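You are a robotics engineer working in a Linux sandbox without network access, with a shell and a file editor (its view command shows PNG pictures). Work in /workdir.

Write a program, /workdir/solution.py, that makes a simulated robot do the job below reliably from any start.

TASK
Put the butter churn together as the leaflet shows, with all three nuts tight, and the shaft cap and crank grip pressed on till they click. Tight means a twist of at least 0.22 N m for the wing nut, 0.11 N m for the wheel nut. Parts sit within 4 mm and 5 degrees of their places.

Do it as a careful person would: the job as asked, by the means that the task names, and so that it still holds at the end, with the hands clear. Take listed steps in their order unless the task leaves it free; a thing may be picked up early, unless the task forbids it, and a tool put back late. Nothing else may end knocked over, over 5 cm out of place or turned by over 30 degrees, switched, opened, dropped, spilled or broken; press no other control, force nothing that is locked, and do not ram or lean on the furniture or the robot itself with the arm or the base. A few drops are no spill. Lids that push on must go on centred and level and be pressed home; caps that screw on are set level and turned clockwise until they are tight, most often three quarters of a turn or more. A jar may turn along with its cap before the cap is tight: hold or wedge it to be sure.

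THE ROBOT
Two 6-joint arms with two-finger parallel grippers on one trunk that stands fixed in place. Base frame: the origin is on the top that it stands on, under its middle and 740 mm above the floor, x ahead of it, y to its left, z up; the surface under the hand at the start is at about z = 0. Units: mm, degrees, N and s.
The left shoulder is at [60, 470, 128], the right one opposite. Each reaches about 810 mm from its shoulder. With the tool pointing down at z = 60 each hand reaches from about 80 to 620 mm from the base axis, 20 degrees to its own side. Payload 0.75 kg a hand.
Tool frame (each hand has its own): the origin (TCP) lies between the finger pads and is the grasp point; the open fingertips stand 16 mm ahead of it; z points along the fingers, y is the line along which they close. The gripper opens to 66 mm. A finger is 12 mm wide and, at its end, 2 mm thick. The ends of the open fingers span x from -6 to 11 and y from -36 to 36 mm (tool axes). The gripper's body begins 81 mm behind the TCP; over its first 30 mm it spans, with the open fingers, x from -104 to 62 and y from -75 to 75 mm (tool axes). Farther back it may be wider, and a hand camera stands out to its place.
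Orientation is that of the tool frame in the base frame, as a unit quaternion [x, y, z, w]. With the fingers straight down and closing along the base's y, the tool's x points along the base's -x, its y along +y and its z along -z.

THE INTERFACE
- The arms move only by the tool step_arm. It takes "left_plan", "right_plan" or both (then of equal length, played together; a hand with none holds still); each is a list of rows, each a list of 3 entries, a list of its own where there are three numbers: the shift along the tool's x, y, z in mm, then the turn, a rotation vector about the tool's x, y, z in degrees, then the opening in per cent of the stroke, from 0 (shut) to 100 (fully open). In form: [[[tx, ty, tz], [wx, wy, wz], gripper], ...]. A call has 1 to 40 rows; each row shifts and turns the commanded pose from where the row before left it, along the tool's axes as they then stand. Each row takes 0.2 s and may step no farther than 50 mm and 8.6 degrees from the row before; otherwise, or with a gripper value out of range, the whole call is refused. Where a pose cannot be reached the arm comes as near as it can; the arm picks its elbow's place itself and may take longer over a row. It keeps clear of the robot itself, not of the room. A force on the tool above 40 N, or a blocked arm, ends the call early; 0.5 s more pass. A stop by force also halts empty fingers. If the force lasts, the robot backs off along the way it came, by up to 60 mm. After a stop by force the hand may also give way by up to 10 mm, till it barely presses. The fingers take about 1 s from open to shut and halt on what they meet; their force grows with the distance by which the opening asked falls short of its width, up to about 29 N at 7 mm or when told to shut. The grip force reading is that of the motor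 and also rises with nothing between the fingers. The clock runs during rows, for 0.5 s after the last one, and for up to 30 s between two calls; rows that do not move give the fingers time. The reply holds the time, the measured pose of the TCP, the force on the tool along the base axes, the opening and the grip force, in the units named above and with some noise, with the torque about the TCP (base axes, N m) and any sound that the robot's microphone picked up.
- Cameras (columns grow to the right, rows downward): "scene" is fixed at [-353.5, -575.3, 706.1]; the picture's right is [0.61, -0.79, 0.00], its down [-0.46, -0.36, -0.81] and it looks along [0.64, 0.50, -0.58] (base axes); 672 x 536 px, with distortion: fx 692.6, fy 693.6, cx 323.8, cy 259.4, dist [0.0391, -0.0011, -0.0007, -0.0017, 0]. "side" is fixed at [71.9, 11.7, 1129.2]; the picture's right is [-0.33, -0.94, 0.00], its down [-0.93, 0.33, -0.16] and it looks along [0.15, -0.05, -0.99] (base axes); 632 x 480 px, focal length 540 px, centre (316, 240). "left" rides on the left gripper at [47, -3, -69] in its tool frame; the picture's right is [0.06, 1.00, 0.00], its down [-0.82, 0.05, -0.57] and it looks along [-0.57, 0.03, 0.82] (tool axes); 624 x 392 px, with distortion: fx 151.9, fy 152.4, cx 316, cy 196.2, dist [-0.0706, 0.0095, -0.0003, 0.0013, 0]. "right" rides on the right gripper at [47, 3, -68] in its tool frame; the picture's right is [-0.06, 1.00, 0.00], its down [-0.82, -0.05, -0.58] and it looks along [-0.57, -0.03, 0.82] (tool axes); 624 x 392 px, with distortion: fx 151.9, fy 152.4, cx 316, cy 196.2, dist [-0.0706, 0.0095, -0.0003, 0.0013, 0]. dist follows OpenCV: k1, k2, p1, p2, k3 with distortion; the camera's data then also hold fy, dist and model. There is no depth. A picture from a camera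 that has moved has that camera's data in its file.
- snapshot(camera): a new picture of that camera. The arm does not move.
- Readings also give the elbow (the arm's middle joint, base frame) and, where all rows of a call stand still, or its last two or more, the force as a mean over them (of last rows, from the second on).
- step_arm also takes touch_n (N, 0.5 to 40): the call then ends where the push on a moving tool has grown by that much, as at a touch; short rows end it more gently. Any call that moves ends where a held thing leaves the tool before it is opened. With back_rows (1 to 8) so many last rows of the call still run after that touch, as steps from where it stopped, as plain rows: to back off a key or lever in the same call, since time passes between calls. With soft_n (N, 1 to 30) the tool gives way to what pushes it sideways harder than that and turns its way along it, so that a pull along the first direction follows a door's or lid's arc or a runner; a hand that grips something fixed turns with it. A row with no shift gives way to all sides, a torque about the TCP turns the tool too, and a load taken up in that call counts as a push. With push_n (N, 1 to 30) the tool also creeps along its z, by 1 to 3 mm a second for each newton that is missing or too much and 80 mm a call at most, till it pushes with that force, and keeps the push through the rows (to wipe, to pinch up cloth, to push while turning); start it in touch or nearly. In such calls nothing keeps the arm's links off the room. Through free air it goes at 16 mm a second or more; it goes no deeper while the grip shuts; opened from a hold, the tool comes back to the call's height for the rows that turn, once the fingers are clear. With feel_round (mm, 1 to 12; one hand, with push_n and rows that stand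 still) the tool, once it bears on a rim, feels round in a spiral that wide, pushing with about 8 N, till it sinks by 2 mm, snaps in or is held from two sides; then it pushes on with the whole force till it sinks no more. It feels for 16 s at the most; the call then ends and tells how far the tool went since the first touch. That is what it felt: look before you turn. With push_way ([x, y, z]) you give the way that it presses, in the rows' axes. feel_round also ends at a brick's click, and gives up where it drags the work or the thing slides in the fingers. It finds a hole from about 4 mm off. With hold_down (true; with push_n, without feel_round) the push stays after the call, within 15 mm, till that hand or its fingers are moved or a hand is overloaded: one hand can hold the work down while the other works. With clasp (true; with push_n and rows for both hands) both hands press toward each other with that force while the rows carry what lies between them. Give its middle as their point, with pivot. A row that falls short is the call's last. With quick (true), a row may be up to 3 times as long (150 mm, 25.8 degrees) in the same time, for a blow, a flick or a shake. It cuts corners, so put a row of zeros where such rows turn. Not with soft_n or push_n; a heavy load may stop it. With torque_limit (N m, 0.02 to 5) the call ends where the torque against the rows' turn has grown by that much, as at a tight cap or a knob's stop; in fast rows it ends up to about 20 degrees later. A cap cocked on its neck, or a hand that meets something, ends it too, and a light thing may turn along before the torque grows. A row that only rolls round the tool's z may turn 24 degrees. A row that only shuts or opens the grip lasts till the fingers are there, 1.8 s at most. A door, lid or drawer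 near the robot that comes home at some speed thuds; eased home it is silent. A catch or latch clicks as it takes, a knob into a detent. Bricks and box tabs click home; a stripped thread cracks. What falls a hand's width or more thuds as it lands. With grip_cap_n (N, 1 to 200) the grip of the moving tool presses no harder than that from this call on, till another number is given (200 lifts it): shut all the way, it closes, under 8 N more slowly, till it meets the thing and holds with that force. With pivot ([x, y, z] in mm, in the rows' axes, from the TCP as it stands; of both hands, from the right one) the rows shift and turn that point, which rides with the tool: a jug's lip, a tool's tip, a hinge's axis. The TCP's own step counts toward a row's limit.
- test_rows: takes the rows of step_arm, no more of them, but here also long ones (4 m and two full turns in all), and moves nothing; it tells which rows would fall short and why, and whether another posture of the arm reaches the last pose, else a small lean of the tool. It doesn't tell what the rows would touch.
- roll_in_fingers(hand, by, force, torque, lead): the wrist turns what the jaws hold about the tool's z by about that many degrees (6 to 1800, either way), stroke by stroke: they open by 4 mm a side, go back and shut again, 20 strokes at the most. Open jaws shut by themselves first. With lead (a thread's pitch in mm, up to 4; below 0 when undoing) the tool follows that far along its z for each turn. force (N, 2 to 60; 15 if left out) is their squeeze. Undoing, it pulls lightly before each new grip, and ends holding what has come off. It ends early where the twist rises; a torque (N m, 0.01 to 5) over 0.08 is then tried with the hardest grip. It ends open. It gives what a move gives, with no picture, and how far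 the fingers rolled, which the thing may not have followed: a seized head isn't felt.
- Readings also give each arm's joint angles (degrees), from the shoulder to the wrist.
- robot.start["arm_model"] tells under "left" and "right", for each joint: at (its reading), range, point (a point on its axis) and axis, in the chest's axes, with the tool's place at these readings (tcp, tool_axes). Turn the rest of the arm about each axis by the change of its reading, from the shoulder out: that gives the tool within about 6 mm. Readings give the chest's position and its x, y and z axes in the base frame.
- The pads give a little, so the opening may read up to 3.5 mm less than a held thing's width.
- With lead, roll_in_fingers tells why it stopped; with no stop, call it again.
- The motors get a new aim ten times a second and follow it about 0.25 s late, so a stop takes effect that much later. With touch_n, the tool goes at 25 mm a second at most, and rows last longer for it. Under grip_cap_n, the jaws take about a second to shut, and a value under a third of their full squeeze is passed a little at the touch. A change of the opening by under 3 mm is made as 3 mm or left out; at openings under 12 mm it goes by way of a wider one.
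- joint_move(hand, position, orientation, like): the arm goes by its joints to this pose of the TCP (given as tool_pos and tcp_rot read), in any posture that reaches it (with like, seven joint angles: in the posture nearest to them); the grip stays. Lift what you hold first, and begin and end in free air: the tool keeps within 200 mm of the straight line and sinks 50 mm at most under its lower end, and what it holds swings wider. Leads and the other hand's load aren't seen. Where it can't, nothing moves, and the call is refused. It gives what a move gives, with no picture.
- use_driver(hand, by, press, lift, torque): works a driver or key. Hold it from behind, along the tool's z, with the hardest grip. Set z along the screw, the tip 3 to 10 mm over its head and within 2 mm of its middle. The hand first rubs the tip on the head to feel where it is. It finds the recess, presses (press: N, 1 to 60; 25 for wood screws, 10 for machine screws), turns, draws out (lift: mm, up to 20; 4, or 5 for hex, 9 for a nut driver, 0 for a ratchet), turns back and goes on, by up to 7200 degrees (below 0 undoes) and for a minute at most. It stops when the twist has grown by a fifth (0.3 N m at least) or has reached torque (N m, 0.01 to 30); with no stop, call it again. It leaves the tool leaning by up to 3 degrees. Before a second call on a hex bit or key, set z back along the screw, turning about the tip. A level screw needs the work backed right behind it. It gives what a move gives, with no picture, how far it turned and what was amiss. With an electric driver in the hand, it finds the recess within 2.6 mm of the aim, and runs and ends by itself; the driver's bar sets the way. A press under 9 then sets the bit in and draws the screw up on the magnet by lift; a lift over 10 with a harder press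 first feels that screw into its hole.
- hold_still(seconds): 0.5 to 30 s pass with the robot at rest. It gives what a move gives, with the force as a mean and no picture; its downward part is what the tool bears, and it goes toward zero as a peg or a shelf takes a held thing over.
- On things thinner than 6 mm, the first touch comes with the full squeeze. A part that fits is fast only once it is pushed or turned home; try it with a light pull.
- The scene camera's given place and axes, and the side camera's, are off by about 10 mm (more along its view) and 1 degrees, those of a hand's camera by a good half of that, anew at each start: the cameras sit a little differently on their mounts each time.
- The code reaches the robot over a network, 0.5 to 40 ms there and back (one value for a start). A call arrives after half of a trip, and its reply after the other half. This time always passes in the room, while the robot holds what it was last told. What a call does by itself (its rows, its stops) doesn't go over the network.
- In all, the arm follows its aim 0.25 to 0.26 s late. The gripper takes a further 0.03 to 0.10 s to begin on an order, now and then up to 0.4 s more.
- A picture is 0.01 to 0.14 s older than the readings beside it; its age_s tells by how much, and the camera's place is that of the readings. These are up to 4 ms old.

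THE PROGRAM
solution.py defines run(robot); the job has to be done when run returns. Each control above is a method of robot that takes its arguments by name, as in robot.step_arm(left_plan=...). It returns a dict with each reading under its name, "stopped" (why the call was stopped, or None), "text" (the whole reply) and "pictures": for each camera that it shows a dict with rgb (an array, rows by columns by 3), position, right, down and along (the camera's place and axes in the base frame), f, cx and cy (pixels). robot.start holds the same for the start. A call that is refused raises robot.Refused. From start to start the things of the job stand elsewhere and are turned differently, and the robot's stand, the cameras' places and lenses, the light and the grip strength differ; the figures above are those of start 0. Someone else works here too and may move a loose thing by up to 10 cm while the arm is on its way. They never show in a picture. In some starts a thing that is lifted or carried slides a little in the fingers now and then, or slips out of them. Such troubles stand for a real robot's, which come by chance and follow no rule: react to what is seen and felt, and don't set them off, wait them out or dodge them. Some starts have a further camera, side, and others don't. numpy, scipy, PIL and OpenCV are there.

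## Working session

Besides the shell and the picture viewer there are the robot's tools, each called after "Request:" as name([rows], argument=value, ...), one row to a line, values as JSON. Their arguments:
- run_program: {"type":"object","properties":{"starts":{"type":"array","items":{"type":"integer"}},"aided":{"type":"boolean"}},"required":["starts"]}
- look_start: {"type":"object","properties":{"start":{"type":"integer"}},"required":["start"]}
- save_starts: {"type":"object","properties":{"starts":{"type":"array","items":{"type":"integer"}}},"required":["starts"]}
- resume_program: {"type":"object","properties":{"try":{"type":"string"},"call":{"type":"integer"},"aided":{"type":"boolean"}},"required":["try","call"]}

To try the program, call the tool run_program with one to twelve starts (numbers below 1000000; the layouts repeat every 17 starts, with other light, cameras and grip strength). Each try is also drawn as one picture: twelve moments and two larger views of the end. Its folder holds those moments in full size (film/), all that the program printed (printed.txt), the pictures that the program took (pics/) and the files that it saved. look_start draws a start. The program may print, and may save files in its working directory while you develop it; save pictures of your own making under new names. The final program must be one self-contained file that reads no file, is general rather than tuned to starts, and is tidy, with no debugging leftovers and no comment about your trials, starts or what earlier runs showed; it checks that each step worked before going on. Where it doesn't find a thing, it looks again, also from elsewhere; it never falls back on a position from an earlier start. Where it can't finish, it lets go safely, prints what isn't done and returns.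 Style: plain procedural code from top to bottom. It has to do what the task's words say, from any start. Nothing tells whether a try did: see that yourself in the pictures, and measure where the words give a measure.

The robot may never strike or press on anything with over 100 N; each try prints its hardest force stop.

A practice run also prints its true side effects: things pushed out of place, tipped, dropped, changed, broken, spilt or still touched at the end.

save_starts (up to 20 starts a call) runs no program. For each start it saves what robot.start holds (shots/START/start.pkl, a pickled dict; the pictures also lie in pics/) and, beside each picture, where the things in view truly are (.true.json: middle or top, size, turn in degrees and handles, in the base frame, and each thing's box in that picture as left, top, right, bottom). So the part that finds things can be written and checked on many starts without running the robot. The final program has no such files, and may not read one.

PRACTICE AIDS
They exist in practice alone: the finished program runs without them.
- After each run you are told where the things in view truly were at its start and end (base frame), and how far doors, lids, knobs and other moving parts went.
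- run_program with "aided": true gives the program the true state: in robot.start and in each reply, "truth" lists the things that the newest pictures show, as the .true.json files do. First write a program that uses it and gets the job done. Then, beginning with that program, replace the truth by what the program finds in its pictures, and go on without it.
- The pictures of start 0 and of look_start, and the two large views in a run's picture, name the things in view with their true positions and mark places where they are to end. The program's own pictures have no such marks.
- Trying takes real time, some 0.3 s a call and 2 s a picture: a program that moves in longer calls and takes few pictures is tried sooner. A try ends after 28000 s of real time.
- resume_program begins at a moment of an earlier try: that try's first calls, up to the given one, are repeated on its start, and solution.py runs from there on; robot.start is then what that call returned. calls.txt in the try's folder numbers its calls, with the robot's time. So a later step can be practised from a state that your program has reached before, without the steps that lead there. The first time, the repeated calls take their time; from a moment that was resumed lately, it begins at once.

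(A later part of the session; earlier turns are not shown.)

```bash
cd /workdir; cat src/a_core.py src/b_calib.py src/c_motion.py
```

```text
"""Assembles the butter churn in the order of its leaflet, with the two hand cameras as the only eyes."""
import re
from types import SimpleNamespace as Record

import cv2
import numpy as np
from scipy import ndimage
from scipy.optimize import least_squares, linear_sum_assignment
from scipy.spatial.transform import Rotation

HANDS = ("left", "right")
UP = np.array([0.0, 0.0, 1.0])
DEG = np.pi / 180
world = Record()


class Trouble(Exception):
    """A step did not go as it should."""


class Missing(Trouble):
    """A part was looked for all over the table, in vain."""


# ---------------------------------------------------------------- geometry

def rot(vector):
    """Rotation matrix of a rotation vector in degrees."""
    return cv2.Rodrigues(np.array(vector, float) * DEG)[0]


def rot_x(a):
    c, s = np.cos(a * DEG), np.sin(a * DEG)
    return np.array([[1, 0, 0], [0, c, -s], [0, s, c]])


def rot_y(a):
    c, s = np.cos(a * DEG), np.sin(a * DEG)
    return np.array([[c, 0, s], [0, 1, 0], [-s, 0, c]])


def rot_z(a):
    c, s = np.cos(a * DEG), np.sin(a * DEG)
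    return np.array([[c, -s, 0], [s, c, 0], [0, 0, 1]])


def rot_vector(matrix):
    return Rotation.from_matrix(matrix).as_rotvec() / DEG


def norm(v):
    return np.linalg.norm(v, axis=-1)


def bearing(v):
    return np.arctan2(v[1], v[0]) / DEG


def wrap(angle, period=360):
    return (angle + period / 2) % period - period / 2


def polar(radius, angle, z=0.0):
    return np.array([radius * np.cos(angle * DEG), radius * np.sin(angle * DEG), z])


def at_height(p, z):
    return np.array([p[0], p[1], z], float)


def facing(yaw, pitch=0.0):
    """Tool axes with the fingers down, the camera looking toward yaw, and the fingers swung that way by pitch."""
    return rot_z(yaw) @ rot_y(180 - pitch)


# ---------------------------------------------------------------- the arms

UPPER_ARM = np.array([59.55, 0.0, 300.0])
FOREARM, WRIST = 300.0, 199.8
PAD = 3.5  # the middle of the finger pads lies this far along the tool's x
FLANGE = rot_y(90)
JOINT_LOW = np.array([-168, -70, -74, -120, 14, -165])
JOINT_HIGH = np.array([168, 66, 80, 120, 121, 165])


def forward(q):
    """TCP, tool axes and elbow, from the shoulder, at six joint angles."""
    upper = rot_z(q[0]) @ rot_y(q[1])
    fore = upper @ rot_y(q[2])
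    tool = fore @ rot_x(q[3]) @ rot_y(q[4]) @ rot_x(q[5]) @ FLANGE
    elbow = upper @ UPPER_ARM
    return elbow + FOREARM * fore[:, 0] + WRIST * tool[:, 2], tool, elbow


def inverse(p, axes):
    """Joint angles for a TCP given from the shoulder; the elbow is straight where it is out of reach."""
    w = p - WRIST * axes[:, 2]
    d, a, bend = norm(w), norm(UPPER_ARM), np.arctan2(UPPER_ARM[0], UPPER_ARM[2]) / DEG
    at_shoulder = np.arccos(np.clip((a * a + d * d - FOREARM ** 2) / (2 * a * d), -1, 1)) / DEG
    at_elbow = np.arccos(np.clip((a * a + FOREARM ** 2 - d * d) / (2 * a * FOREARM), -1, 1)) / DEG
    q = [bearing(w), np.arctan2(norm(w[:2]), w[2]) / DEG - at_shoulder - bend, 90 - at_elbow + bend]
    m = (rot_z(q[0]) @ rot_y(q[1] + q[2])).T @ axes @ FLANGE.T
    wrist = [np.arctan2(m[1, 0], -m[2, 0]), np.arccos(np.clip(m[0, 0], -1, 1)), np.arctan2(m[0, 1], m[0, 2])]
    return np.r_[q, np.array(wrist) / DEG]


def true_pose(arm, q, errors=None):
    """Where the tool really is. errors: joint zeros, shift and tilt of the shoulder, turn and shift of the camera."""
    e = arm.errors if errors is None else errors
    p, axes, _ = forward(q + e[:6])
    tilt = rot([e[9], e[10], 0])
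    return arm.shoulder + e[6:9] + tilt @ p, tilt @ axes


def joints_for(arm, p, axes):
    """The joint readings at which the tool really has this pose."""
    e = arm.errors
    tilt = rot([e[9], e[10], 0])
    return inverse(tilt.T @ (p - arm.shoulder - e[6:9]), tilt.T @ axes) - e[:6]


def take_readings(reply):
    world.reply = reply
    world.clicks += bool(re.search(r"heard:.*(snap|click)", reply["text"]))
    for arm in world.arms:
        arm.read = np.array(reply[arm.name + "_tool_pos"]) - arm.shoulder
        arm.q = inverse(arm.read, Rotation.from_quat(reply[arm.name + "_tcp_rot"]).as_matrix())
        arm.p, arm.axes = true_pose(arm, arm.q)
        arm.opening = reply[arm.name + "_opening"]
        arm.force = np.array(reply[arm.name + "_contact_force"])


def set_up(robot):
    world.robot, world.arms, world.clicks = robot, [], 0
    world.dice, world.setbacks = np.random.default_rng(0), 0
    start = robot.start
    for name in HANDS:
        shoulder = np.array(start["chest position"]) + start["arm_model"][name]["point"][1]
        world.arms.append(Record(name=name, shoulder=shoulder, errors=np.zeros(17), grip=66.0, held=None,
                                 rows=np.inf, settled=(np.zeros(6), np.zeros(6))))
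    take_readings(start)
    for arm in world.arms:
        arm.aim = arm.q.copy()
        camera, axes = start["pictures"][arm.name], forward(arm.q)[1]
        arm.mount_axes = axes.T @ picture_axes(camera)
        arm.mount = axes.T @ (np.array(camera["position"]) - arm.shoulder - arm.read)


# ---------------------------------------------------------------- cameras

def picture_axes(camera):
    u, _, v = np.linalg.svd(np.array([camera["right"], camera["down"], camera["along"]], float).T)
    return u @ v


def place_camera(view, errors=None):
    """Camera position and axes of a view under its arm's calibration."""
    arm = view.arm
    e = arm.errors if errors is None else errors
    view.p, view.axes = true_pose(arm, view.q, e)
    view.eye = view.p + view.axes @ (arm.mount + e[14:17])
    view.frame = view.axes @ rot(e[11:14]) @ arm.mount_axes


def make_view(arm, camera):
    axes = picture_axes(camera) @ arm.mount_axes.T
    q = inverse(np.array(camera["position"]) - axes @ arm.mount - arm.shoulder, axes)
    matrix = np.array([[camera["f"], 0, camera["cx"]], [0, camera.get("fy", camera["f"]), camera["cy"]], [0, 0, 1]])
    view = Record(arm=arm, q=q, rgb=camera["rgb"], matrix=matrix, dist=np.array(camera.get("dist", [0] * 5), float),
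                  opening=arm.opening)
    place_camera(view)
    return view


def look(arm):
    return make_view(arm, world.robot.snapshot(camera=arm.name)["pictures"][arm.name])


def project(view, points):
    """Pixels of points; those beside or behind the camera come out far off the picture."""
    c = (points - view.eye) @ view.frame
    depth = np.maximum(c[..., 2], 0.28 * norm(c[..., :2]) + 1e-6)
    x, y = c[..., 0] / depth, c[..., 1] / depth
    k1, k2, p1, p2, k3 = view.dist
    r = x * x + y * y
    u = view.matrix[0, 0] * (x * k + 2 * p1 * x * y + p2 * (r + 2 * x * x)) + view.matrix[0, 2]
    v = view.matrix[1, 1] * (y * k + p1 * (r + 2 * y * y) + 2 * p2 * x * y) + view.matrix[1, 2]
    return np.stack([u, v], -1)


def camera_rays(view, pixels):
    flat = cv2.undistortPointsIter(np.array(pixels, float).reshape(-1, 1, 2), view.matrix, view.dist, None, None,
                                   (cv2.TERM_CRITERIA_COUNT, 40, 0)).reshape(-1, 2)
    return np.c_[flat, np.ones(len(flat))]


def on_level(view, rays, z=0.0):
    """Where rays of the camera meet the level z."""
    d = rays @ view.frame.T
    return view.eye + d * ((z - view.eye[2]) / d[:, 2:])


def sample(image, pixels, outside=0):
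    """An image's values at an array of pixels."""
    flat = pixels.reshape(-1, 2).astype(np.float32)
    grid = np.zeros((-(-len(flat) // 512) * 512, 2), np.float32)
    grid[:len(flat)] = flat
    values = cv2.remap(image, grid.reshape(-1, 512, 2), None, cv2.INTER_LINEAR, borderValue=(outside,) * 4)
    return values.reshape(len(grid), -1)[:len(flat)].reshape(pixels.shape[:-1] + image.shape[2:])


def blur(image, sigma):
    return cv2.GaussianBlur(image, (0, 0), sigma)


def masked_blur(image, mask, sigma):
    return blur(image * mask, sigma) / (blur(mask, sigma) + 1e-4)


# ---------------------------------------------------------------- calibration on the grain of the table

CELL = 2.5
MAP_CORNER = np.array([-420.0, -760.0])
MAP = np.dstack(np.meshgrid(np.arange(MAP_CORNER[0], 800, CELL), np.arange(MAP_CORNER[1], 760, CELL), [0.0],
                            indexing="ij")).astype(np.float32)
ERROR_SPREAD = np.r_[3, 1, 2, 3, 3, 3, 2, 2, 2, 0.3, 0.3, 0.35, 0.35, 0.35, 6, 6, 6]


def map_pixels(points):
    return (points[..., 1::-1] - MAP_CORNER[::-1]) / CELL


def find_table(view):
    """Marks the pixels that show bare table, and measures the table's colour."""
    logs = np.log(blur(view.rgb.astype(np.float32), 1.0) + 4)
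    light = logs.mean(2)
    hue = logs - light[..., None]
    slope = np.hypot(cv2.Sobel(light, cv2.CV_32F, 1, 0), cv2.Sobel(light, cv2.CV_32F, 0, 1)) / 8
    spots = MAP[::4, ::4].reshape(-1, 3)
    spots = spots[(norm(spots - view.eye) < 1.5 * view.eye[2] + 60) & (norm(spots - [300, 0, 0]) < 560)]
    pixels = project(view, spots)
    pixels = pixels[sample(slope, pixels, 1) < 0.02]
    if len(pixels) < 20:
        pixels = np.argwhere(slope < 0.02)[::7, ::-1]
    lights, hues = sample(light, pixels), sample(hue, pixels)
    plain = (lights > np.percentile(lights, 85) - 0.7) & (norm(hues) < np.percentile(norm(hues), 25) + 0.15)
    if not plain.any():
        plain[:] = True
    view.table_light, view.table_hue = np.median(lights[plain]), np.median(hues[plain], 0)
    bare = (abs(light - view.table_light) < 0.6) & (norm(hue - view.table_hue) < 0.06) & (slope < 0.024)
    view.bare = cv2.morphologyEx(bare.astype(np.uint8), cv2.MORPH_OPEN, np.ones((5, 5), np.uint8))


def table_grain(view):
    """The fine pattern of the table as the view shows it, laid out on the map, and where it is known."""
    pixels = project(view, MAP)
    pixels[norm(MAP - view.eye) > 2.2 * view.eye[2]] = -9
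    known = cv2.erode(view.bare, np.ones((5, 5), np.uint8)).astype(np.float32)
    known = (sample(known, pixels) > 0.99).astype(np.float32)
    light = sample(np.log(view.rgb.astype(np.float32).mean(2) + 4), pixels)
    grain = masked_blur(light, known, 0.9) - masked_blur(light, known, 4.5)
    return np.clip(grain, -0.04, 0.04) * known, known


def match_grain(first, second, reach, half=12):
    """Pairs of table points, as two views place them, that show the same patch of grain."""
    (a, a_known), (b, b_known) = first, second
    size, edge = 2 * half + 1, half + reach
    shared = cv2.blur(a_known * b_known, (size, size))[edge:-edge:half + 4, edge:-edge:half + 4]
    pairs = []
    for i, j in np.argwhere(shared > 0.7) * (half + 4) + edge:
        inner, outer = np.s_[i - half:i + half + 1, j - half:j + half + 1], np.s_[i - edge:i + edge + 1, j - edge:j + edge + 1]
        sums = [cv2.matchTemplate(u, v, cv2.TM_CCORR) for u, v in (
            (b[outer], a[inner]), (b[outer] ** 2, a_known[inner]), (b_known[outer], a[inner] ** 2))]
        score = sums[0] / np.sqrt(np.maximum(sums[1], 2e-3) * np.maximum(sums[2], 2e-3))
        u, v = np.unravel_index(score.argmax(), score.shape)
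        if score[u, v] > 0.55 and 0 < u < 2 * reach and 0 < v < 2 * reach:
            pairs.append([[i, j], [i + u - reach + peak_offset(score[u - 1:u + 2, v]),
                                   j + v - reach + peak_offset(score[u, v - 1:v + 2])]])
    pairs = np.array(pairs, float).reshape(-1, 2, 2) * CELL + MAP_CORNER
    return np.concatenate([pairs, np.zeros((len(pairs), 2, 1))], 2)


def peak_offset(three):
    return 0.5 * (three[0] - three[2]) / np.minimum(three[0] + three[2] - 2 * three[1], -1e-9)


def calibrate(views, rounds):
    """Finds both arms' errors from the table patches that several views share; gives the median misfit in mm."""
    for reach, partners in rounds:
        grains = [table_grain(view) for view in views]
        coarse = np.array([known[::6, ::6].ravel() for _, known in grains])
        overlap = coarse @ coarse.T
        couples = set()
        for i, view in enumerate(views):
            own = [j for j in np.argsort(-overlap[i]) if j != i and views[j].arm is view.arm]
            other = [j for j in np.argsort(-overlap[i]) if views[j].arm is not view.arm]
            couples |= {(min(i, j), max(i, j)) for j in own[:2 * partners:2] + other[:partners // 2]}
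        links = []
        for i, j in sorted(couples):
            pairs = match_grain(grains[i], grains[j], reach)
            if len(pairs) > 3:
                links.append([(views[k], camera_rays(views[k], project(views[k], pairs[:, n])))
                              for n, k in enumerate((i, j))])
        if len(links) < len(views) / 2:
            raise Trouble("the table shows too little grain to calibrate on")

        def misfit(x):
            for view in views:
                place_camera(view, x[:17] if view.arm is world.arms[0] else x[17:])
            gaps = [on_level(*one) - on_level(*two) for one, two in links]
            return np.concatenate(gaps)[:, :2]

        spread = np.tile(ERROR_SPREAD, 2)
        x = np.concatenate([arm.errors for arm in world.arms])
        for scale in (reach, reach / 2, reach / 4, reach / 4):
            weight = 1 / np.sqrt(1 + (norm(misfit(x))[:, None] / scale) ** 2) / 2
            x = least_squares(lambda y: np.r_[(weight * misfit(y)).ravel(), y / spread], x, max_nfev=3).x
        gap = np.median(norm(misfit(x)))
        for arm, errors in zip(world.arms, (x[:17], x[17:])):
            arm.errors = errors
    for arm in world.arms:
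        arm.p, arm.axes = true_pose(arm, arm.q)
    return gap


# ---------------------------------------------------------------- keeping clear

def rod(a, b, radius, spacing=None):
    """Balls (x, y, z, radius) along a line."""
    a, b = np.array(a, float), np.array(b, float)
    steps = int(norm(b - a) / (spacing or max(radius, 6))) + 2
    return np.c_[np.linspace(a, b, steps), np.full(steps, radius)]


def hoop(radius, z, thickness, centre=(0, 0)):
    """Balls round a level circle."""
    a = np.linspace(0, 2 * np.pi, int(2 * np.pi * radius / max(1.3 * thickness, 7)) + 3)[:-1]
    return np.c_[centre[0] + radius * np.cos(a), centre[1] + radius * np.sin(a), 0 * a + z, 0 * a + thickness]


def moved(balls, p, axes):
    return np.c_[balls[:, :3] @ axes.T + p, balls[:, 3]]


TRUNK = np.vstack([rod((-10, 0, 60), (-175, 0, 570), 34), hoop(30, 20, 28, (-10, 0)), hoop(20, 65, 28, (-10, 0))])


def arm_balls(arm):
    elbow = arm.shoulder + forward(arm.q)[2]
    wrist = arm.p - WRIST * arm.axes[:, 2]
    hand = np.vstack([rod((-70, 0, -115), (25, 0, -105), 50), rod((0, -45, -95), (0, 45, -95), 42),
                      rod((0, -30, 0), (0, 30, 0), 20), rod((0, -35, -45), (0, 35, -45), 32)])
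    return np.vstack([rod(arm.shoulder, elbow, 50), rod(elbow, wrist, 45), rod(wrist, wrist + 90 * arm.axes[:, 2], 45),
                      moved(hand, arm.p, arm.axes)])


def fixtures():
    balls = [TRUNK, world.leaflet_balls]
    for arm in world.arms:
        foot = arm.shoulder[:2]
        balls += [hoop(85, -5, 25, foot), hoop(40, 45, 40, foot), rod((*foot, 80), (*foot, 140), 60)]
    return np.vstack(balls)


def things(but=None):
    """The fixtures and all parts that lie about or are fitted, as balls."""
    skipped = [getattr(but, "stands_for", but)] + [arm.held for arm in world.arms]
    return np.vstack([fixtures()] + [moved(part.shape.balls, part.p, part.axes) for part in world.parts
                                     if part.found and not any(part is other for other in skipped)])


def obstacles(arm):
    """Everything that this arm must not touch, as balls."""
    return np.vstack([things()] + [arm_balls(other) for other in world.arms if other is not arm])


def box_gap(points, low, high):
    d = np.maximum(np.array(low) - points, points - np.array(high))
    return norm(np.maximum(d, 0)) + np.minimum(d.max(1), 0)


def line_gap(points, a, b):
    t = np.clip((points - a) @ (b - a) / ((b - a) @ (b - a)), 0, 1)
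    return norm(points - a - t[:, None] * (b - a))


def hand_gap(local, opening):
    """Distance of points, given in tool axes, from the hand."""
    x, y, z = local.T
    back = np.clip(16 - z, 0, 97)
    sides = np.c_[(abs(x - PAD) - 5 - 0.25 * back), np.maximum(opening / 2 - abs(y), 0.92 * (abs(y) - opening / 2 - 3 - 0.42 * back)),
                  np.maximum(z - 16, -81 - z)]
    fingers = norm(np.maximum(sides, 0)) + np.minimum(sides.max(1), 0)
    return np.minimum.reduce([fingers, box_gap(local, (-35, -75, -115), (35, 75, -81)),
                              box_gap(local, (-106, -40, -160), (35, 40, -81)),
                              box_gap(local, (30, -16, -110), (66, 16, -52)),
                              box_gap(local, (-45, -45, -235), (45, 45, -110))])


def clearance(arm, q, balls, opening=None, load=None):
    """The least distance of arm, hand and load (balls in tool axes) from the obstacles; of the hand's body from the table."""
    p, axes = true_pose(arm, q)
    elbow, wrist = arm.shoulder + forward(q)[2], p - WRIST * axes[:, 2]
    tall = balls[(balls[:, 2] > 150) & (norm(balls[:, :2] - arm.shoulder[:2]) > 100)]
    links = np.minimum(line_gap(tall[:, :3], arm.shoulder, elbow) - 50, line_gap(tall[:, :3], elbow, wrist) - 42) - tall[:, 3]
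    near = balls[norm(balls[:, :3] - (p + wrist) / 2) < 300]
    local = (near[:, :3] - p) @ axes
    corners = np.array([[35, 75, -81], [35, -75, -81], [-35, 75, -81], [-35, -75, -81], [-106, 40, -81], [-106, -40, -81],
                        [66, 16, -52], [66, -16, -52]])
    gaps = [links, hand_gap(local, opening or max(arm.grip, arm.opening)) - near[:, 3], corners @ axes[2] + p[2]]
    if load is not None:
        gaps.append((norm(local[:, None] - load[:, :3]) - near[:, 3:] - load[:, 3]).ravel())
    return np.concatenate(gaps).min()


def within_reach(arm, p, axes, stretch=596, spare=0):
    q = joints_for(arm, p, axes)
    return (230 - 10 * spare < norm(p - WRIST * axes[:, 2] - arm.shoulder) < stretch
            and (q > JOINT_LOW - spare).all() and (q < JOINT_HIGH + spare).all())


def load_balls(arm):
    return None if arm.held is None else moved(arm.held.shape.balls, arm.held.in_hand, arm.held.in_hand_axes)


# ---------------------------------------------------------------- moving

STIFFNESS = np.array([43, 265, 227, 10, 37, 10.4]) * DEG
SLACK = np.array([0.25, 0.45, 0.45, 0.25, 0.2, 0.3])
CRUISE = 45  # the least height of hand and load on their way


def sag(q):
    """How far the joints hang from their aims under the arm's weight."""
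    p, axes, elbow = forward(q)
    out = polar(1, q[0])
    return np.array([0, 0.0019 * (p - 100 * axes[:, 2]) @ out, 0.0016 * (p - 100 * axes[:, 2] - elbow) @ out, 0, 0, 0])


def percent(opening):
    return float(np.clip(opening / 0.66, 0, 100))


def rows_through(arm, aims, step=40.0):
    """Rows that take the arm's aim through these joint angles."""
    rows, last = [], arm.aim
    p0, axes0, _ = forward(last)
    for aim in aims:
        p1, axes1, _ = forward(aim)
        count = max(norm(p1 - p0) / step, norm(rot_vector(axes0.T @ axes1)) / 7.5, abs(aim - last).max() / 9)
        count = max(int(np.ceil(count * 1.1 - 0.1)), 1)
        for q in np.linspace(last, aim, count + 1)[1:]:
            p1, axes1, _ = forward(q)
            rows.append([(axes0.T @ (p1 - p0)).tolist(), rot_vector(axes0.T @ axes1).tolist(), percent(arm.grip)])
            p0, axes0 = p1, axes1
        last = aim
    return rows


def drive(arm, aims, step=40.0, still=0, **options):
    """Takes the arm's aim through these joint angles; gives the reason if it was stopped."""
    rows = rows_through(arm, aims, step) + [[[0, 0, 0], [0, 0, 0], percent(arm.grip)]] * still
    arm.rows += len(rows)
    for first in range(0, len(rows), 40):
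        take_readings(world.robot.step_arm(**{arm.name + "_plan": rows[first:first + 40]}, **options))
        if world.reply["stopped"]:
            arm.aim, arm.rows = arm.q.copy(), np.inf
            note('STOPPED', arm.name, world.reply["stopped"], arm.p, arm.force)
            check_hold(arm)
            return world.reply["stopped"]
    if len(aims):
        arm.aim = np.array(aims[-1])
    check_hold(arm)
    return None


def check_hold(arm):
    """Notices when the held part has left the fingers."""
    part = arm.held
    if part and arm.grip == 0 and (arm.opening < 0.5 * part.width - 2 or re.search("left the|leaves|slip", world.reply["stopped"] or "")):
        note('SLIP', part.name, arm.opening, arm.p, 'base', named("base").p, seen(part.name))
        carry_along(arm)
        arm.held, part.found, part.dropped = None, False, True
        raise Trouble("the %s has slipped out of the fingers" % part.name)


def reset_aim(arm):
    """Makes the aim of an arm in free air known again: a stop, or a long run of rows, leaves it known only roughly."""
    if arm.rows < 200:
        return
    aim = arm.q - sag(arm.q)
    p, axes, _ = forward(aim)
    try:
        take_readings(world.robot.joint_move(hand=arm.name, position=(p + arm.shoulder).tolist(),
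                                             orientation=Rotation.from_matrix(axes).as_quat().tolist(),
                                             like=world.reply[arm.name + "_joint angles"]))
    except world.robot.Refused as refusal:
        note('REFUSED', refusal)
        return
    arm.aim, arm.rows, arm.settled = aim, np.inf if world.reply["stopped"] else 0, (arm.q, np.zeros(6))
    check_hold(arm)


def set_fingers(arm, opening, **options):
    arm.grip = opening
    return drive(arm, [], still=2, **options)


def line_of(arm, p0, axes0, p1, axes1, spacing=15.0):
    """Joint angles along a straight line of the tool."""
    turn = rot_vector(axes0.T @ axes1)
    count = int(max(norm(p1 - p0) / spacing, norm(turn) / 7)) + 1
    return [joints_for(arm, p0 + t * (p1 - p0), axes0 @ rot(t * turn)) for t in np.linspace(0, 1, count + 1)[1:]]


def follow(arm, path, step=40.0, still=1, **options):
    """Moves the arm through these joint angles, with its sag and its joints' friction allowed for."""
    aims, last = [], arm.q
    for q in path:
        aims.append(q - sag(q) + SLACK * np.clip((q - last) / 0.15, -1, 1))
        last = q
    return drive(arm, aims, step, still, **options)


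def raised(arm, q, z):
    """The way from a pose straight up to height z, drawn in toward the shoulder where the reach ends."""
    p, axes = true_pose(arm, q)
    path = []
    for level in np.linspace(p[2], z, int(max(z - p[2], 0) / 35) + 2)[1:] if z > p[2] + 1 else ():
        wrist = at_height(p, level) - WRIST * axes[:, 2] - arm.shoulder
        room = np.sqrt(max(592 ** 2 - wrist[2] ** 2, 1))
        path.append(joints_for(arm, at_height(p, level) - polar(max(norm(wrist[:2]) - room, 0), bearing(wrist)), axes))
    return path


def route(arm, start, goal, margin=14):
    """The lowest clear way between two sets of joint angles, or None."""
    balls, load = obstacles(arm), load_balls(arm)
    ends = [(true_pose(arm, q)[0], clearance(arm, q, balls, load=load)) for q in (start, goal)]
    lowest = min(p[2] for p, _ in ends)

    def clear(q):
        p, axes = true_pose(arm, q)
        need = min([margin] + [min(gap - 2.5 + 0.3 * norm(p - end), max(gap, 0) - 2.5 + 0.1 * norm(p - end))
                               for end, gap in ends])
        bottom = p[2] - 22 if load is None else min(p[2] - 22, (load[:, :3] @ axes[2] - load[:, 3]).min() + p[2])
        return (clearance(arm, q, balls, load=load) > need and (q > JOINT_LOW - 4).all() and (q < JOINT_HIGH + 4).all()
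                and (bottom > min(CRUISE, 18 + 0.3 * min(norm((p - end)[:2]) for end, _ in ends)) or min(norm((p - end)[:2]) for end, _ in ends) < 8))

    for drawn_in in (False, True):
        for z in (0, *np.arange(lowest + 30, 400, 35)):
            corners = [start] + raised(arm, start, z)
            down = raised(arm, goal, z)[::-1] + [goal]
            if drawn_in:
                tucked = inverse(polar(270, 0, max(z, 200) - arm.shoulder[2]), facing(0))
                corners += [np.r_[corners[-1][0], tucked[1:5], corners[-1][5]], np.r_[down[0][0], tucked[1:5], down[0][5]]]
            corners += down
            path = []
            for a, b in zip(corners, corners[1:]):
                count = int(max(norm(forward(a)[0] - forward(b)[0]) / 34, abs(a - b).max() / 6)) + 1
                path += list(np.linspace(a, b, 4 * count + 1)[1:])
                if count > 1 and load is not None:
                    path = path[:-4 * count] + [a] * 4 + path[-4 * count:] + [b] * 4
            if all(clear(q) for q in path[7::8] + path[3::8] + path[1::4] + path[::2] * (load is not None)):
                return path[3::4]
    return None


def detour(arm, goal):
    """A way to some joint angles by a station somewhere in the open, or None."""
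    balls, load = obstacles(arm), load_balls(arm)
    for _ in range(150):
        q = world.dice.uniform(np.minimum(arm.q, goal) - 25, np.maximum(arm.q, goal) + 25)
        p, axes = true_pose(arm, q)
        if p[2] > 150 and within_reach(arm, p, axes) and clearance(arm, q, balls, load=load) > 20:
            out = route(arm, arm.q, q, 10)
            onward = out and route(arm, q, goal, 10)
            if onward:
                note('detour', p)
                return out + onward
    return None


def travel(arm, p, axes):
    """Goes to a pose round the obstacles."""
    goal = joints_for(arm, p, axes)
    path = route(arm, arm.q, goal) or route(arm, arm.q, goal, margin=7) or detour(arm, goal)
    if path is None:
        raise Trouble("no clear way for the %s arm" % arm.name)
    if follow(arm, path, 45):
        raise Trouble(world.reply["stopped"])
    reset_aim(arm)
```

```bash
cd /workdir; cat src/d_shapes.py src/e_fit.py src/f_hands.py
```

```text
# ---------------------------------------------------------------- the parts' shapes

def circle(radius, at=(0, 0)):
    a = np.linspace(0, 2 * np.pi, 97)[:-1]
    return np.c_[np.cos(a), np.sin(a)] * radius + at


def rounded(length, width, corner=0.0):
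    """Outline of a rectangle with round corners."""
    quarter = circle(corner)[:25:4] + [length / 2 - corner, width / 2 - corner]
    return np.vstack([quarter, quarter[::-1] * [-1, 1], -quarter, quarter[::-1] * [1, -1]])


def repeated(piece, count):
    """Outline made of a piece that repeats round the middle."""
    return np.vstack([np.array(piece) @ rot_z(360 * k / count)[:2, :2].T for k in range(count)])


def filled(outlines, cell):
    """A raster of the area within some outlines, with the origin in its middle."""
    half = int(max(abs(o).max() for o in outlines) / cell) + 3
    raster = np.zeros((2 * half + 1, 2 * half + 1), np.uint8)
    for outline in outlines:
        cv2.fillPoly(raster, [np.round((outline[:, ::-1] / cell + half) * 16).astype(np.int32)], 1, shift=4)
    return raster, half


def joined(*outlines):
    raster, half = filled(outlines, 0.1)
    contour = cv2.findContours(raster, cv2.RETR_EXTERNAL, cv2.CHAIN_APPROX_NONE)[0][0]
    return (cv2.approxPolyDP(contour, 1.2, True)[:, 0, ::-1] - half) * 0.1


def slab(outline, low, high, hole=False, axes=np.eye(3), rims=(True, True)):
    """An outline drawn out between two heights."""
    raster, half = filled([outline], 0.25)
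    depth = cv2.distanceTransform(raster, cv2.DIST_L2, 3) - cv2.distanceTransform(1 - raster, cv2.DIST_L2, 3)
    return Record(outline=outline, low=low, high=high, hole=hole, axes=axes, rims=rims, depth=depth * 0.25, half=half,
                  profile=None)


def turned(profile, at=(0, 0), hole=False, rims=(True, True)):
    """A round piece, from its radius at rising heights."""
    profile = np.array(profile, float)
    return Record(profile=profile, at=np.array(at, float), low=profile[0, 0], high=profile[-1, 0], hole=hole,
                  axes=np.eye(3), rims=rims)


def disc(radius, low, high, at=(0, 0), hole=False, rims=(True, True)):
    return turned([(low, radius), (high, radius)], at, hole, rims)


def depth_in(piece, points):
    """How far points lie inside a piece; negative outside."""
    local = points @ piece.axes
    if piece.profile is None:
        index = np.clip(np.round(local[:, :2] / 0.25).astype(int) + piece.half, 0, 2 * piece.half)
        across = piece.depth[index[:, 0], index[:, 1]]
    else:
        across = np.interp(local[:, 2], *piece.profile.T) - norm(local[:, :2] - piece.at)
    return across if piece.hole else np.minimum(across, np.minimum(local[:, 2] - piece.low, piece.high - local[:, 2]))


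def inside(shape, points):
    solid = np.zeros(len(points), bool)
    near = np.flatnonzero((norm(points[:, :2]) < shape.radius) & (points[:, 2] > 0) & (points[:, 2] < shape.height))
    points = points[near]
    for piece in shape.pieces:
        if piece.hole:
            solid[near] &= ~((depth_in(piece, points) > -0.4) & (points[:, 2] >= piece.low) & (points[:, 2] <= piece.high))
        else:
            solid[near] |= depth_in(piece, points) > 0.4
    return solid


def along_outline(outline, spacing):
    """Evenly spaced points of an outline, with its direction there."""
    closed = np.vstack([outline, outline[:1]])
    run = np.r_[0, np.cumsum(norm(np.diff(closed, axis=0)))]
    marks = np.arange(0.4, run[-1] - 0.3, spacing)
    ahead, behind = (np.c_[np.interp(marks + d, run, closed[:, 0]), np.interp(marks + d, run, closed[:, 1])] for d in (0.3, -0.3))
    return (ahead + behind) / 2, (ahead - behind) / norm(ahead - behind)[:, None]


def make_shape(pieces, spacing, period=0, clear=False):
    """A part's edges (point, direction), round flanks (axis point, radius, slope) and balls. period: its symmetry."""
    edges, flanks, balls = [np.zeros((0, 6))], [np.zeros((0, 5))], []
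    for piece in pieces:
        round_piece = piece.profile is not None
        rims = [circle(r, piece.at) for r in piece.profile[[0, -1], 1]] if round_piece else [piece.outline] * 2
        for outline, z, shown in zip(rims, (piece.low, piece.high), piece.rims):
            xy, way = along_outline(outline, min(spacing, np.ptp(outline) / 6))
            if shown:
                edges.append(np.c_[np.c_[xy, np.full(len(xy), z)] @ piece.axes.T, np.c_[way, 0 * way[:, 0]] @ piece.axes.T])
        if piece.hole:
            continue
        levels = np.arange(piece.low + 1, piece.high - 0.9, spacing)
        if round_piece:
            radii = [np.interp(levels + d, *piece.profile.T) for d in (0, 0.5, -0.5)]
            flanks.append(np.c_[np.tile(piece.at, (len(levels), 1)), levels, radii[0], radii[1] - radii[2]])
        elif len(piece.outline) == 4:
            edges += [np.c_[np.tile(corner, (len(levels), 1)), levels, np.tile(UP, (len(levels), 1))] for corner in piece.outline]
        widest = circle(piece.profile[:, 1].max(), piece.at) if round_piece else piece.outline
        if np.ptp(widest, axis=0).max() < 16:
            balls.append(rod((*widest.mean(0), piece.low + 2), (*widest.mean(0), piece.high - 2), np.ptp(widest[:, 0]) / 2))
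        else:
            xy = along_outline(widest, 7)[0]
            for z in np.arange(piece.high - 1, piece.low, -14):
                balls.append(np.c_[np.c_[xy, np.full(len(xy), z)] @ piece.axes.T, np.full(len(xy), 1.5)])
    edges, balls = np.vstack(edges), np.vstack(balls)
    return Record(pieces=pieces, clear=clear, edges=edges, flanks=np.vstack(flanks), balls=balls, period=period,
                  radius=(norm(balls[:, :2]) + balls[:, 3]).max() + 2.5, height=max((p.high for p in pieces if p.axes[2, 2] > 0.9)) + 10)


def square(side):
    return repeated([(side / 2, side / 2)], 4)


def gear(teeth, root, tip, root_width, middle_width, tip_width):
    flank = np.array([(root, root_width / 2), (0.45 * root + 0.55 * tip, middle_width / 2), (tip, tip_width / 2)])
    return repeated(np.vstack([flank * [1, -1], flank[::-1]]), teeth)


STUD, AXLE, CORK_HOLE, CRANK = 72.0, 50.0, -33.0, 29.0
TOP, BOTTOM, NEITHER = (False, True), (True, False), (False, False)


def make_shapes():
    ends = ((STUD, 0), (-STUD, 0))
    wing = np.array([(7.5, 3), (15.7, 6.2), (18, 15.5), (17.2, 18.2), (14, 19.8), (10.5, 19.4), (6.5, 11)])
    return {
        "base": make_shape([slab(rounded(190, 130, 14), 0, 10), disc(59, 10, 15.5, rims=TOP), disc(55, 10, 15.5, hole=True, rims=TOP)]
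                           + [piece for at in ends for piece in (
                               disc(7, 10, 13, at, rims=TOP), disc(3.7, 13, 148, at, rims=TOP))], 5, 180),
        "jar": make_shape([disc(52, 0, 112), disc(49, 4, 112, hole=True, rims=TOP), disc(11, 4, 31.5, rims=TOP),
                           disc(6.6, 30, 31.5, hole=True, rims=TOP)], 5, clear=True),
        "holder": make_shape([disc(22, 0, 26)], 3),
        "shaft": make_shape([disc(3.5, 0, 25, rims=BOTTOM), disc(9, 25, 29), slab(square(8), 29, 94, rims=NEITHER),
                             disc(3.5, 96, 136, rims=NEITHER), slab(square(5), 136, 151, rims=NEITHER),
                             disc(2, 152, 158, rims=TOP)], 2, 90),
        "paddle": make_shape([slab(repeated([(10.8, -3), (40.8, -3), (40.8, 3), (10.8, 3), (10.8, 10.8)], 4), 0, 30),
                              slab(square(8.7), 0, 30, hole=True, rims=TOP)], 3, 90),
        "seal": make_shape([disc(48, 0, 11, rims=BOTTOM), disc(55, 11, 14), disc(43.4, 0, 14, hole=True)], 4),
        "lid": make_shape([slab(joined(circle(58.3), rounded(172, 30, 8), circle(15, (0, AXLE))), 0, 14), disc(12, 14, 26),
                           disc(3.7, 14, 47, (0, AXLE)), disc(2.7, 47, 55, (0, AXLE), rims=TOP), disc(3.9, 0, 26, hole=True, rims=TOP),
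                           disc(9.6, 0, 14, (0, CORK_HOLE), True, TOP)] + [disc(4.6, 0, 14, at, True, TOP) for at in ends], 4, 360),
        "wing nut": make_shape([disc(7.8, 0, 11.3), slab(wing, -2, 2, axes=rot_x(90)), slab(wing * [-1, 1], -2, 2, axes=rot_x(90)),
                                disc(4.4, 0, 11.3, hole=True)], 1.2, 180),
        "cork": make_shape([turned([(0, 8.2), (2, 9.2), (11, 9.2)], rims=BOTTOM), disc(12.9, 11, 25.3)], 1.5),
        "pinion": make_shape([slab(gear(10, 9, 13.8, 3.8, 3, 1.5) @ rot_z(18)[:2, :2].T, 0, 9.7), disc(8, 9.7, 16, rims=TOP),
                              slab(square(5.9), 0, 16, hole=True, rims=TOP)], 1.2, 180),
        "cap": make_shape([turned([(0, 8), (12.5, 8), (14.2, 7.2)])], 1.2),
        "spacer": make_shape([disc(9.4, 0, 12), disc(4.4, 0, 12, hole=True)], 1.2),
        "wheel": make_shape([slab(gear(32, 35.5, 40.3, 5, 3.4, 1.4) @ rot_z(5.625)[:2, :2].T, 0, 10, rims=TOP), disc(11, 10, 19),
                             disc(7, 10, 12, (CRANK, 0), rims=TOP), disc(2.8, 12, 27, (CRANK, 0), rims=TOP),
                             disc(3.9, 0, 19, hole=True, rims=TOP)], 2, 360),
        "wheel nut": make_shape([disc(7.8, 0, 11, rims=BOTTOM), slab(repeated([polar(12.2, 0)[:2], polar(11, 22.5)[:2]], 8), 11, 21.5)], 1.2, 45),
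        "grip": make_shape([turned([(0, 7.5), (24, 7.5), (29, 8.5), (36, 10.2), (42, 10.3), (45.5, 9.5), (47.5, 7.5), (48, 5)], rims=BOTTOM),
                            disc(3.5, 0, 15, hole=True, rims=BOTTOM)], 1.5),
        "wheel from afar": make_shape([disc(38.5, 0, 10, rims=TOP), disc(11, 10, 19), disc(7, 10, 12, (CRANK, 0), rims=TOP),
                                       disc(2.8, 12, 27, (CRANK, 0), rims=TOP)], 3, 360),
        "pinion from afar": make_shape([disc(12.3, 0, 9.7), disc(8, 9.7, 16, rims=TOP)], 2),
        "wheel nut from afar": make_shape([disc(7.8, 0, 11, rims=BOTTOM), disc(11.7, 11, 21.5)], 2),
        "crank pin": make_shape([disc(7, 10, 12, (CRANK, 0), rims=TOP), disc(2.8, 12, 27, (CRANK, 0), rims=TOP)], 1, 360),
        "shaft's top": make_shape([slab(square(5), 136, 151, rims=NEITHER), disc(2, 152, 158, rims=TOP)], 1, 90),
        "pinion's hole": make_shape([disc(8, 9.7, 16, rims=NEITHER), slab(square(5.9), 0, 16, hole=True, rims=TOP)], 0.5, 90),
    }


# ---------------------------------------------------------------- fitting shapes to the edges in pictures

RAY_STEPS = np.r_[0.8, 1.6, 2.5, 4:30:2, 30:130:5]
ON_TABLE = np.array([1, 1, 0, 0, 0, 1.0])


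def edge_maps(view):
    """The products of the picture's colour slopes, in units of its noise."""
    if not hasattr(view, "slopes"):
        image = blur(np.sqrt(view.rgb.astype(np.float32) + 3), 0.8)
        grey = image.mean(2, keepdims=True)
        image = grey + 1.6 * (image - grey)
        du, dv = cv2.Scharr(image, cv2.CV_32F, 1, 0), cv2.Scharr(image, cv2.CV_32F, 0, 1)
        slopes = np.dstack([(du * du).sum(2), (du * dv).sum(2), (dv * dv).sum(2)])
        noise = np.percentile(slopes[..., 0] + slopes[..., 2], 35)
        view.slopes = slopes / np.float32(max(noise, 3.0))
    return view.slopes


def unseen(view, points, solids):
    """Which points are off the picture, or behind the fingers or some solids (shape, place, axes)."""
    pixels = project(view, points)
    hidden = (pixels < 3).any(1) | (pixels > np.array(view.rgb.shape[1::-1]) - 4).any(1)
    way = view.eye - points
    length = norm(way)[:, None]
    marks = (points[:, None] + (way / length)[:, None] * np.minimum(RAY_STEPS, length)[..., None]).reshape(-1, 3)
    for shape, p, axes in solids:
        if not shape.clear:
            hidden |= inside(shape, (marks - p) @ axes).reshape(len(points), -1).any(1)
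    x, y, z = np.moveaxis((view.eye - (way / length)[:, None] * np.minimum(np.arange(16, 110, 3), length)[..., None] - view.p) @ view.axes, 2, 0)
    back, out = 16 - z, abs(y) - view.opening / 2
    return hidden | ((back > -1.5) & (abs(x - PAD) < 6.5 + 0.25 * back) & (out > -0.7) & (out < 4.5 + 0.27 * back)).any(1)


def seen_edges(view, shape, p, axes, others=()):
    """Points and directions, in the part's axes, of the edges that this view should show."""
    eye = (view.eye - p) @ axes
    points, ways = [shape.edges[:, :3]], [shape.edges[:, 3:]]
    middle, radius, slope = shape.flanks[:, :3], shape.flanks[:, 3], shape.flanks[:, 4]
    to_eye = eye - middle
    cosine = (radius + slope * to_eye[:, 2]) / np.maximum(norm(to_eye[:, :2]), 1e-6)
    shows = abs(cosine) < 0.9
    for side in (1, -1):
        a = np.arctan2(to_eye[shows, 1], to_eye[shows, 0]) + side * np.arccos(cosine[shows])
        out = np.c_[np.cos(a), np.sin(a), 0 * a]
        points.append(middle[shows] + out * radius[shows, None])
        ways.append(UP + out * slope[shows, None])
    points, ways = np.vstack(points), np.vstack(ways)
    solids = [(shape, p, axes)] + [(part.shape, part.p, part.axes) for part in others]
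    shown = ~unseen(view, points @ axes.T + p, solids)
    return points[shown], ways[shown]


def edge_tracks(views, shape, p, axes, others, pivot, basis):
    """For each view: pixels and normals of the edges, and how the pixels move with the part's six freedoms."""
    tracks = []
    for view in views:
        points, ways = seen_edges(view, shape, p, axes, others)
        points, ways = points @ axes.T + p, ways @ axes.T
        pixels = project(view, points)
        tangent = project(view, points + 0.1 * ways) - pixels
        scale = 0.1 * view.matrix[0, 0] / norm(points - view.eye)
        long = norm(tangent) > 0.3 * scale
        points, pixels, tangent = points[long], pixels[long], tangent[long] / norm(tangent[long])[:, None]
        shifts = [0.1 * b for b in basis.T] + [np.cross(0.1 * DEG * b, points - pivot) for b in basis.T]
        motion = np.stack([project(view, points + s) - pixels for s in shifts], 2) / 0.1
        if len(points):
            tracks.append((edge_maps(view), pixels, tangent[:, ::-1] * [1, -1], motion))
    return tracks


def across_edges(slopes, pixels, normals):
    """Squared slope across and along the edges, at pixels (..., edge, 2)."""
    s = sample(slopes, pixels)
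    u, v = normals.T
    across = s[..., 0] * u * u + 2 * s[..., 1] * u * v + s[..., 2] * v * v
    return np.maximum(across, 0), np.maximum(s[..., 0] + s[..., 2] - across, 0)


def edge_support(tracks, steps):
    """How well the pictures bear out the edges, from 0 to about 1, after each of these steps."""
    total, count = 0, 0
    for slopes, pixels, normals, motion in tracks:
        some = np.s_[::max(len(pixels) * len(steps) // 400000, 1)]
        shifted = pixels[some] + np.einsum("nuk,hk->hnu", motion[some], steps)
        across, along = across_edges(slopes, shifted, normals[some])
        support = (across - along) / (across + along + 6) * (0.6 + 0.4 * across / (across + 150))
        total, count = total + support.mean(1) * len(pixels), count + len(pixels)
    return total / max(count, 1) + np.zeros(len(steps))


def edge_misfits(tracks, reach):
    """Distance to the picture's edge along each normal, its weight, and how it changes with the six freedoms."""
    offsets = np.arange(-reach - 1, reach + 1.1, 0.5)
    misfits, weights, changes = [], [], []
    for slopes, pixels, normals, motion in tracks:
        across, along = across_edges(slopes, pixels + offsets[:, None, None] * normals, normals)
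        strength = np.sqrt(across)
        peaks = (strength[2:-2] >= strength[1:-3]) & (strength[2:-2] > strength[3:-1]) & (across[2:-2] > along[2:-2])
        merit = peaks * np.sqrt(strength[2:-2]) * np.exp(-0.5 * (offsets[2:-2, None] / (0.6 * reach)) ** 2)
        best, each = merit.argmax(0) + 2, np.arange(len(pixels))
        three = [strength[best + d, each] for d in (-2, 0, 2)]
        misfits.append(offsets[best] + np.clip(peak_offset(three), -0.5, 0.5))
        weights.append((merit.max(0) > 0) * three[1] ** 2 / (three[1] ** 2 + 12))
        changes.append(np.einsum("nu,nuk->nk", normals, motion))
    return np.concatenate(misfits), np.concatenate(weights), np.vstack(changes)


def fit(views, shape, p, axes, spread, others=(), pivot=None, basis=np.eye(3), search=True):
    """Fits a shape to the views, starting from a pose that is known to within spread (3 mm, 3 degrees along basis).

    Gives place, axes and the edges' support."""
    spread, total = np.array(spread, float), np.zeros(6)
    pivot = p if pivot is None else pivot
    widest = 3 + spread[3:].argmax()
    if spread[widest] > 10:
        angles = np.linspace(-1, 1, 2 * int(spread[widest] / 14 + 0.5) + 1)
        turns = [rot(a * spread[widest] * basis[:, widest - 3]) for a in angles]
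        spread[widest] = 6
        fits = [fit(views, shape, pivot + turn @ (p - pivot), turn @ axes, spread, others, pivot, basis) for turn in turns]
        return fits[int(np.argmax([support for _, _, support in fits] - 0.02 * angles ** 2))]
    free = spread > 0
    dice = np.random.default_rng(0)
    for stage in ((1.0, 0.25) if search else ()) + (None,) * 5:
        tracks = edge_tracks(views, shape, p, axes, others, pivot, basis)
        if sum(len(track[1]) for track in tracks) < 12:
            return p, axes, 0.0
        if stage:
            steps = dice.uniform(-1.5, 1.5, (1500, 6)) * spread * stage
            for shrink in (0.25, 0.1, 0):
                merit = edge_support(tracks, steps) - 0.01 * (((total + steps)[:, free] / spread[free]) ** 2).sum(1)
                best = steps[np.argsort(-merit)[:10]]
                steps = np.vstack([best, np.repeat(best, 30, 0) + dice.normal(0, shrink * stage, (300, 6)) * spread])
            step = best[0]
        else:
            misfit, weight, change = edge_misfits(tracks, 2)
            step = np.zeros(6)
            for _ in range(3):
                w = weight / (1 + ((misfit - change @ step) / 0.5) ** 2) / 1.5 ** 2
                a = change[:, free]
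                step[free] = np.linalg.solve(a.T @ (a * w[:, None]) + np.diag(spread[free] ** -2),
                                             a.T @ (w * misfit) - total[free] / spread[free] ** 2)
        total += step
        turn = rot(basis @ step[3:])
        p, axes, pivot = pivot + turn @ (p - pivot) + basis @ step[:3], turn @ axes, pivot + basis @ step[:3]
    return p, axes, float(edge_support(tracks, step[None])[0])




def evidence(view, shape, p, axes, support):
    """How many edge points of a fitted shape a view bears out."""
    return support * len(seen_edges(view, shape, p, axes)[0])


def edges_near(view, pixels, normals):
    return edge_misfits([(edge_maps(view), pixels, normals, np.zeros((len(pixels), 2, 6)))], 2)[:2]


def clear_edges(view, part):
    """Pixels and normals of those of a part's edges that a view shows clearly."""
    for _, pixels, normals, _ in edge_tracks([view], part.shape, part.p, part.axes, (), part.p, np.eye(3)):
        misfit, weight = edges_near(view, pixels, normals)
        clear = (weight > 0.7) & (abs(misfit) < 1)
        return (pixels + misfit[:, None] * normals)[clear], normals[clear]
    return np.zeros((0, 2)), np.zeros((0, 2))


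def share_in_place(view, pixels, normals):
    """The share of some edges that a view still shows where they were, in the direction in which it is least."""
    if len(pixels) < 12:
        return 0.0
    misfit, weight = edges_near(view, pixels, normals)
    pull = (normals @ circle(1)[:48:4].T) ** 4
    return ((((weight > 0.4) & (abs(misfit) < 0.7)) @ pull + 0.5) / (pull.sum(0) + 1)).min()
# ---------------------------------------------------------------- fine moves

SWINGING = np.array([1, 0, 0, 1, 0, 1], bool)


def jacobian(q):
    """Shift (mm) and turn (degrees) of the tool for each degree of each joint."""
    p, axes, _ = forward(q)
    moves = [forward(q + 0.01 * unit) for unit in np.eye(6)]
    return np.array([np.r_[p1 - p, rot_vector(axes1 @ axes.T)] for p1, axes1, _ in moves]).T / 0.01


def settle(arm, p, axes, tolerance=0.5, points=np.zeros((1, 3)), back=16, tries=6):
    """Comes down to a pose again and again along the same way, till some points of the tool are in place within tolerance.

    Each joint then rests on the same side of its friction, and stays there when the tool goes on downward."""
    if not within_reach(arm, p, axes, 604, 3):
        raise Trouble("the %s arm does not reach there" % arm.name)
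    goal = joints_for(arm, p, axes)
    above = np.where(SWINGING, 0, joints_for(arm, p + back * UP, axes) - goal)
    retreat = np.where(SWINGING, 1.0, np.copysign(np.maximum(abs(above), 2 * SLACK + 0.5), above))
    bias = arm.settled[1] * (norm(goal - arm.settled[0]) < 25)
    for gain in (0.9, 0.6, 0.5, 0.4, 0.4, 0.4)[:tries]:
        aim = goal - sag(goal) - SLACK * np.sign(retreat) + bias
        drive(arm, [aim + retreat, aim + retreat, aim + (above + retreat * ~SWINGING) / 2, aim + above / 2, aim], 6)
        bias = np.clip(bias + gain * (goal - arm.q), -5, 5)
        miss = arm.p - p + points @ (arm.axes - axes).T
        note('    settle', miss[0], arm.q - goal)
        if norm(miss[:, :2]).max() < tolerance and abs(miss[0, 2]) < 1 + 2 * tolerance:
            break
    arm.settled, arm.level = (goal, bias), arm.p[2]
    return miss


def shift(arm, by, turn=(0, 0, 0), about=None, step=4.0, still=0, **options):
    """Moves the aim by so much, leaving its lead on the arm as it is; the turn is in base axes, about a point."""
    about = arm.p if about is None else about
    count = int(max(norm(by) / 12, norm(turn) / 7)) + 1
    aims = []
    for t in np.linspace(0, 1, count + 1)[1:]:
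        swung = rot(t * np.array(turn, float))
        aims.append(arm.aim - arm.q + joints_for(arm, about + t * np.array(by) + swung @ (arm.p - about), swung @ arm.axes))
    return drive(arm, aims, step, still, **options)


def sink(arm, z, stride=5.0):
    """Lowers the settled tool to height z in strides, never leaning hard on what it meets; tells whether it got there."""
    while arm.p[2] > z + 0.7:
        before = arm.p[2]
        lag = before - arm.level
        if lag > 7.5:
            return False
        by = min(stride, before - z, stride + 4 - lag)
        arm.level -= by
        if shift(arm, -by * UP, step=3):
            return False
        note('    sink', by, arm.p[2] - arm.level, arm.p, arm.force)
        if before - arm.p[2] > 0.4 * stride:
            arm.level = max(arm.level, arm.p[2] - 4)
    return True


def ease_off(arm, lead):
    """After sinking onto something, takes the aim back up till it leads by so much at most."""
    if arm.p[2] - arm.level > lead + 0.5:
        by = arm.p[2] - arm.level - lead
        shift(arm, by * UP)
        arm.level += by


def edge_up(arm, p, axes):
    """Takes up what is left of the way to a pose in a few small shifts."""
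    for share in (1, 0.7, 0.7, 0.5):
        turn = rot_vector(axes @ arm.axes.T)
        if norm(p - arm.p) < 1.7 and norm(turn) < 4:
            break
        shift(arm, share * (p - arm.p), turn, still=1)


def move_to(arm, p, axes=None, step=20.0):
    """Goes along a straight line."""
    return follow(arm, line_of(arm, arm.p, arm.axes, p, arm.axes if axes is None else axes), step)


def strain(arm, force, at):
    """How far the joints' aims must lead for the tool to push with a force at a point."""
    return jacobian(arm.q).T @ np.r_[force * 1e-3, np.cross(at - arm.p, force) * 1e-3 * DEG] / DEG / STIFFNESS


# ---------------------------------------------------------------- looking closely

def view_poses(arm, target, toward, distance):
    """Tool poses from which the camera sees the target from that direction, the handiest first."""
    eye, poses = target + distance * toward, []
    out = bearing(target - arm.shoulder)
    for yaw in range(-150, 151, 30):
        for pitch in (0, 20, 40, 60):
            axes = facing(out + yaw, 0)
            axes = rot_z(out) @ rot_y(-pitch) @ rot_z(-out) @ axes
            _, y, z = -toward @ axes @ arm.mount_axes
            _, top_y, top_z = (0.35 * UP - toward) @ axes @ arm.mount_axes
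            p = eye - axes @ (arm.mount + arm.errors[14:17])
            if z > 0.6 and -0.8 < y / z < -0.1 and -1.2 < top_y / top_z < -0.1 and p[2] > 40 and within_reach(arm, p, axes, 590):
                q = joints_for(arm, p, axes)
                poses.append((abs(q - arm.q) @ [1, 1, 1, 0.5, 0.5, 0.3] + 150 * (1 - z) + 0.3 * abs(q[3]), p, axes))
    return [pose[1:] for pose in sorted(poses, key=lambda pose: pose[0])]


def look_from(arm, target, azimuths, elevations, distances):
    """A picture of the target from the first of these places that the arm can get to, or None."""
    balls, load = obstacles(arm), load_balls(arm)
    for distance in distances:
        for azimuth in azimuths:
            for elevation in elevations:
                toward = polar(np.cos(elevation * DEG), azimuth, np.sin(elevation * DEG))
                for p, axes in view_poses(arm, target, toward, distance)[:5]:
                    q = joints_for(arm, p, axes)
                    path = clearance(arm, q, balls, load=load) > 16 and route(arm, arm.q, q)
                    if path and not follow(arm, path, 45):
                        reset_aim(arm)
                        return look(arm)
    return None


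def look_round(arm, target, distance, elevations, sides):
    """Pictures of the target from these sides, counted from the side of the arm's shoulder."""
    home, arm.grip = bearing(arm.shoulder - target) + world.dice.uniform(-15, 15) * (world.setbacks > 0), 66.0
    views = [look_from(arm, target, home + side + np.array([0, 20, -20]), elevations, distance * np.array([1, 1.3]))
             or look_from(arm, target, home + side * np.array([0.5, 1, 0]), (*elevations, 80), distance * np.array([1, 1.3, 1.8]))
             for side in sides]
    return [view for view in views if view]


def nearest_arm(p):
    return min(world.arms, key=lambda arm: norm(arm.shoulder - p))


def park(arm):
    travel(arm, at_height(arm.shoulder + polar(250, 0), 260), facing(0))


def make_way(arm):
    """Parks the other arm."""
    for other in world.arms:
        if other is not arm and norm(other.p - other.shoulder - polar(250, 0, 130)) > 40:
            park(other)
```

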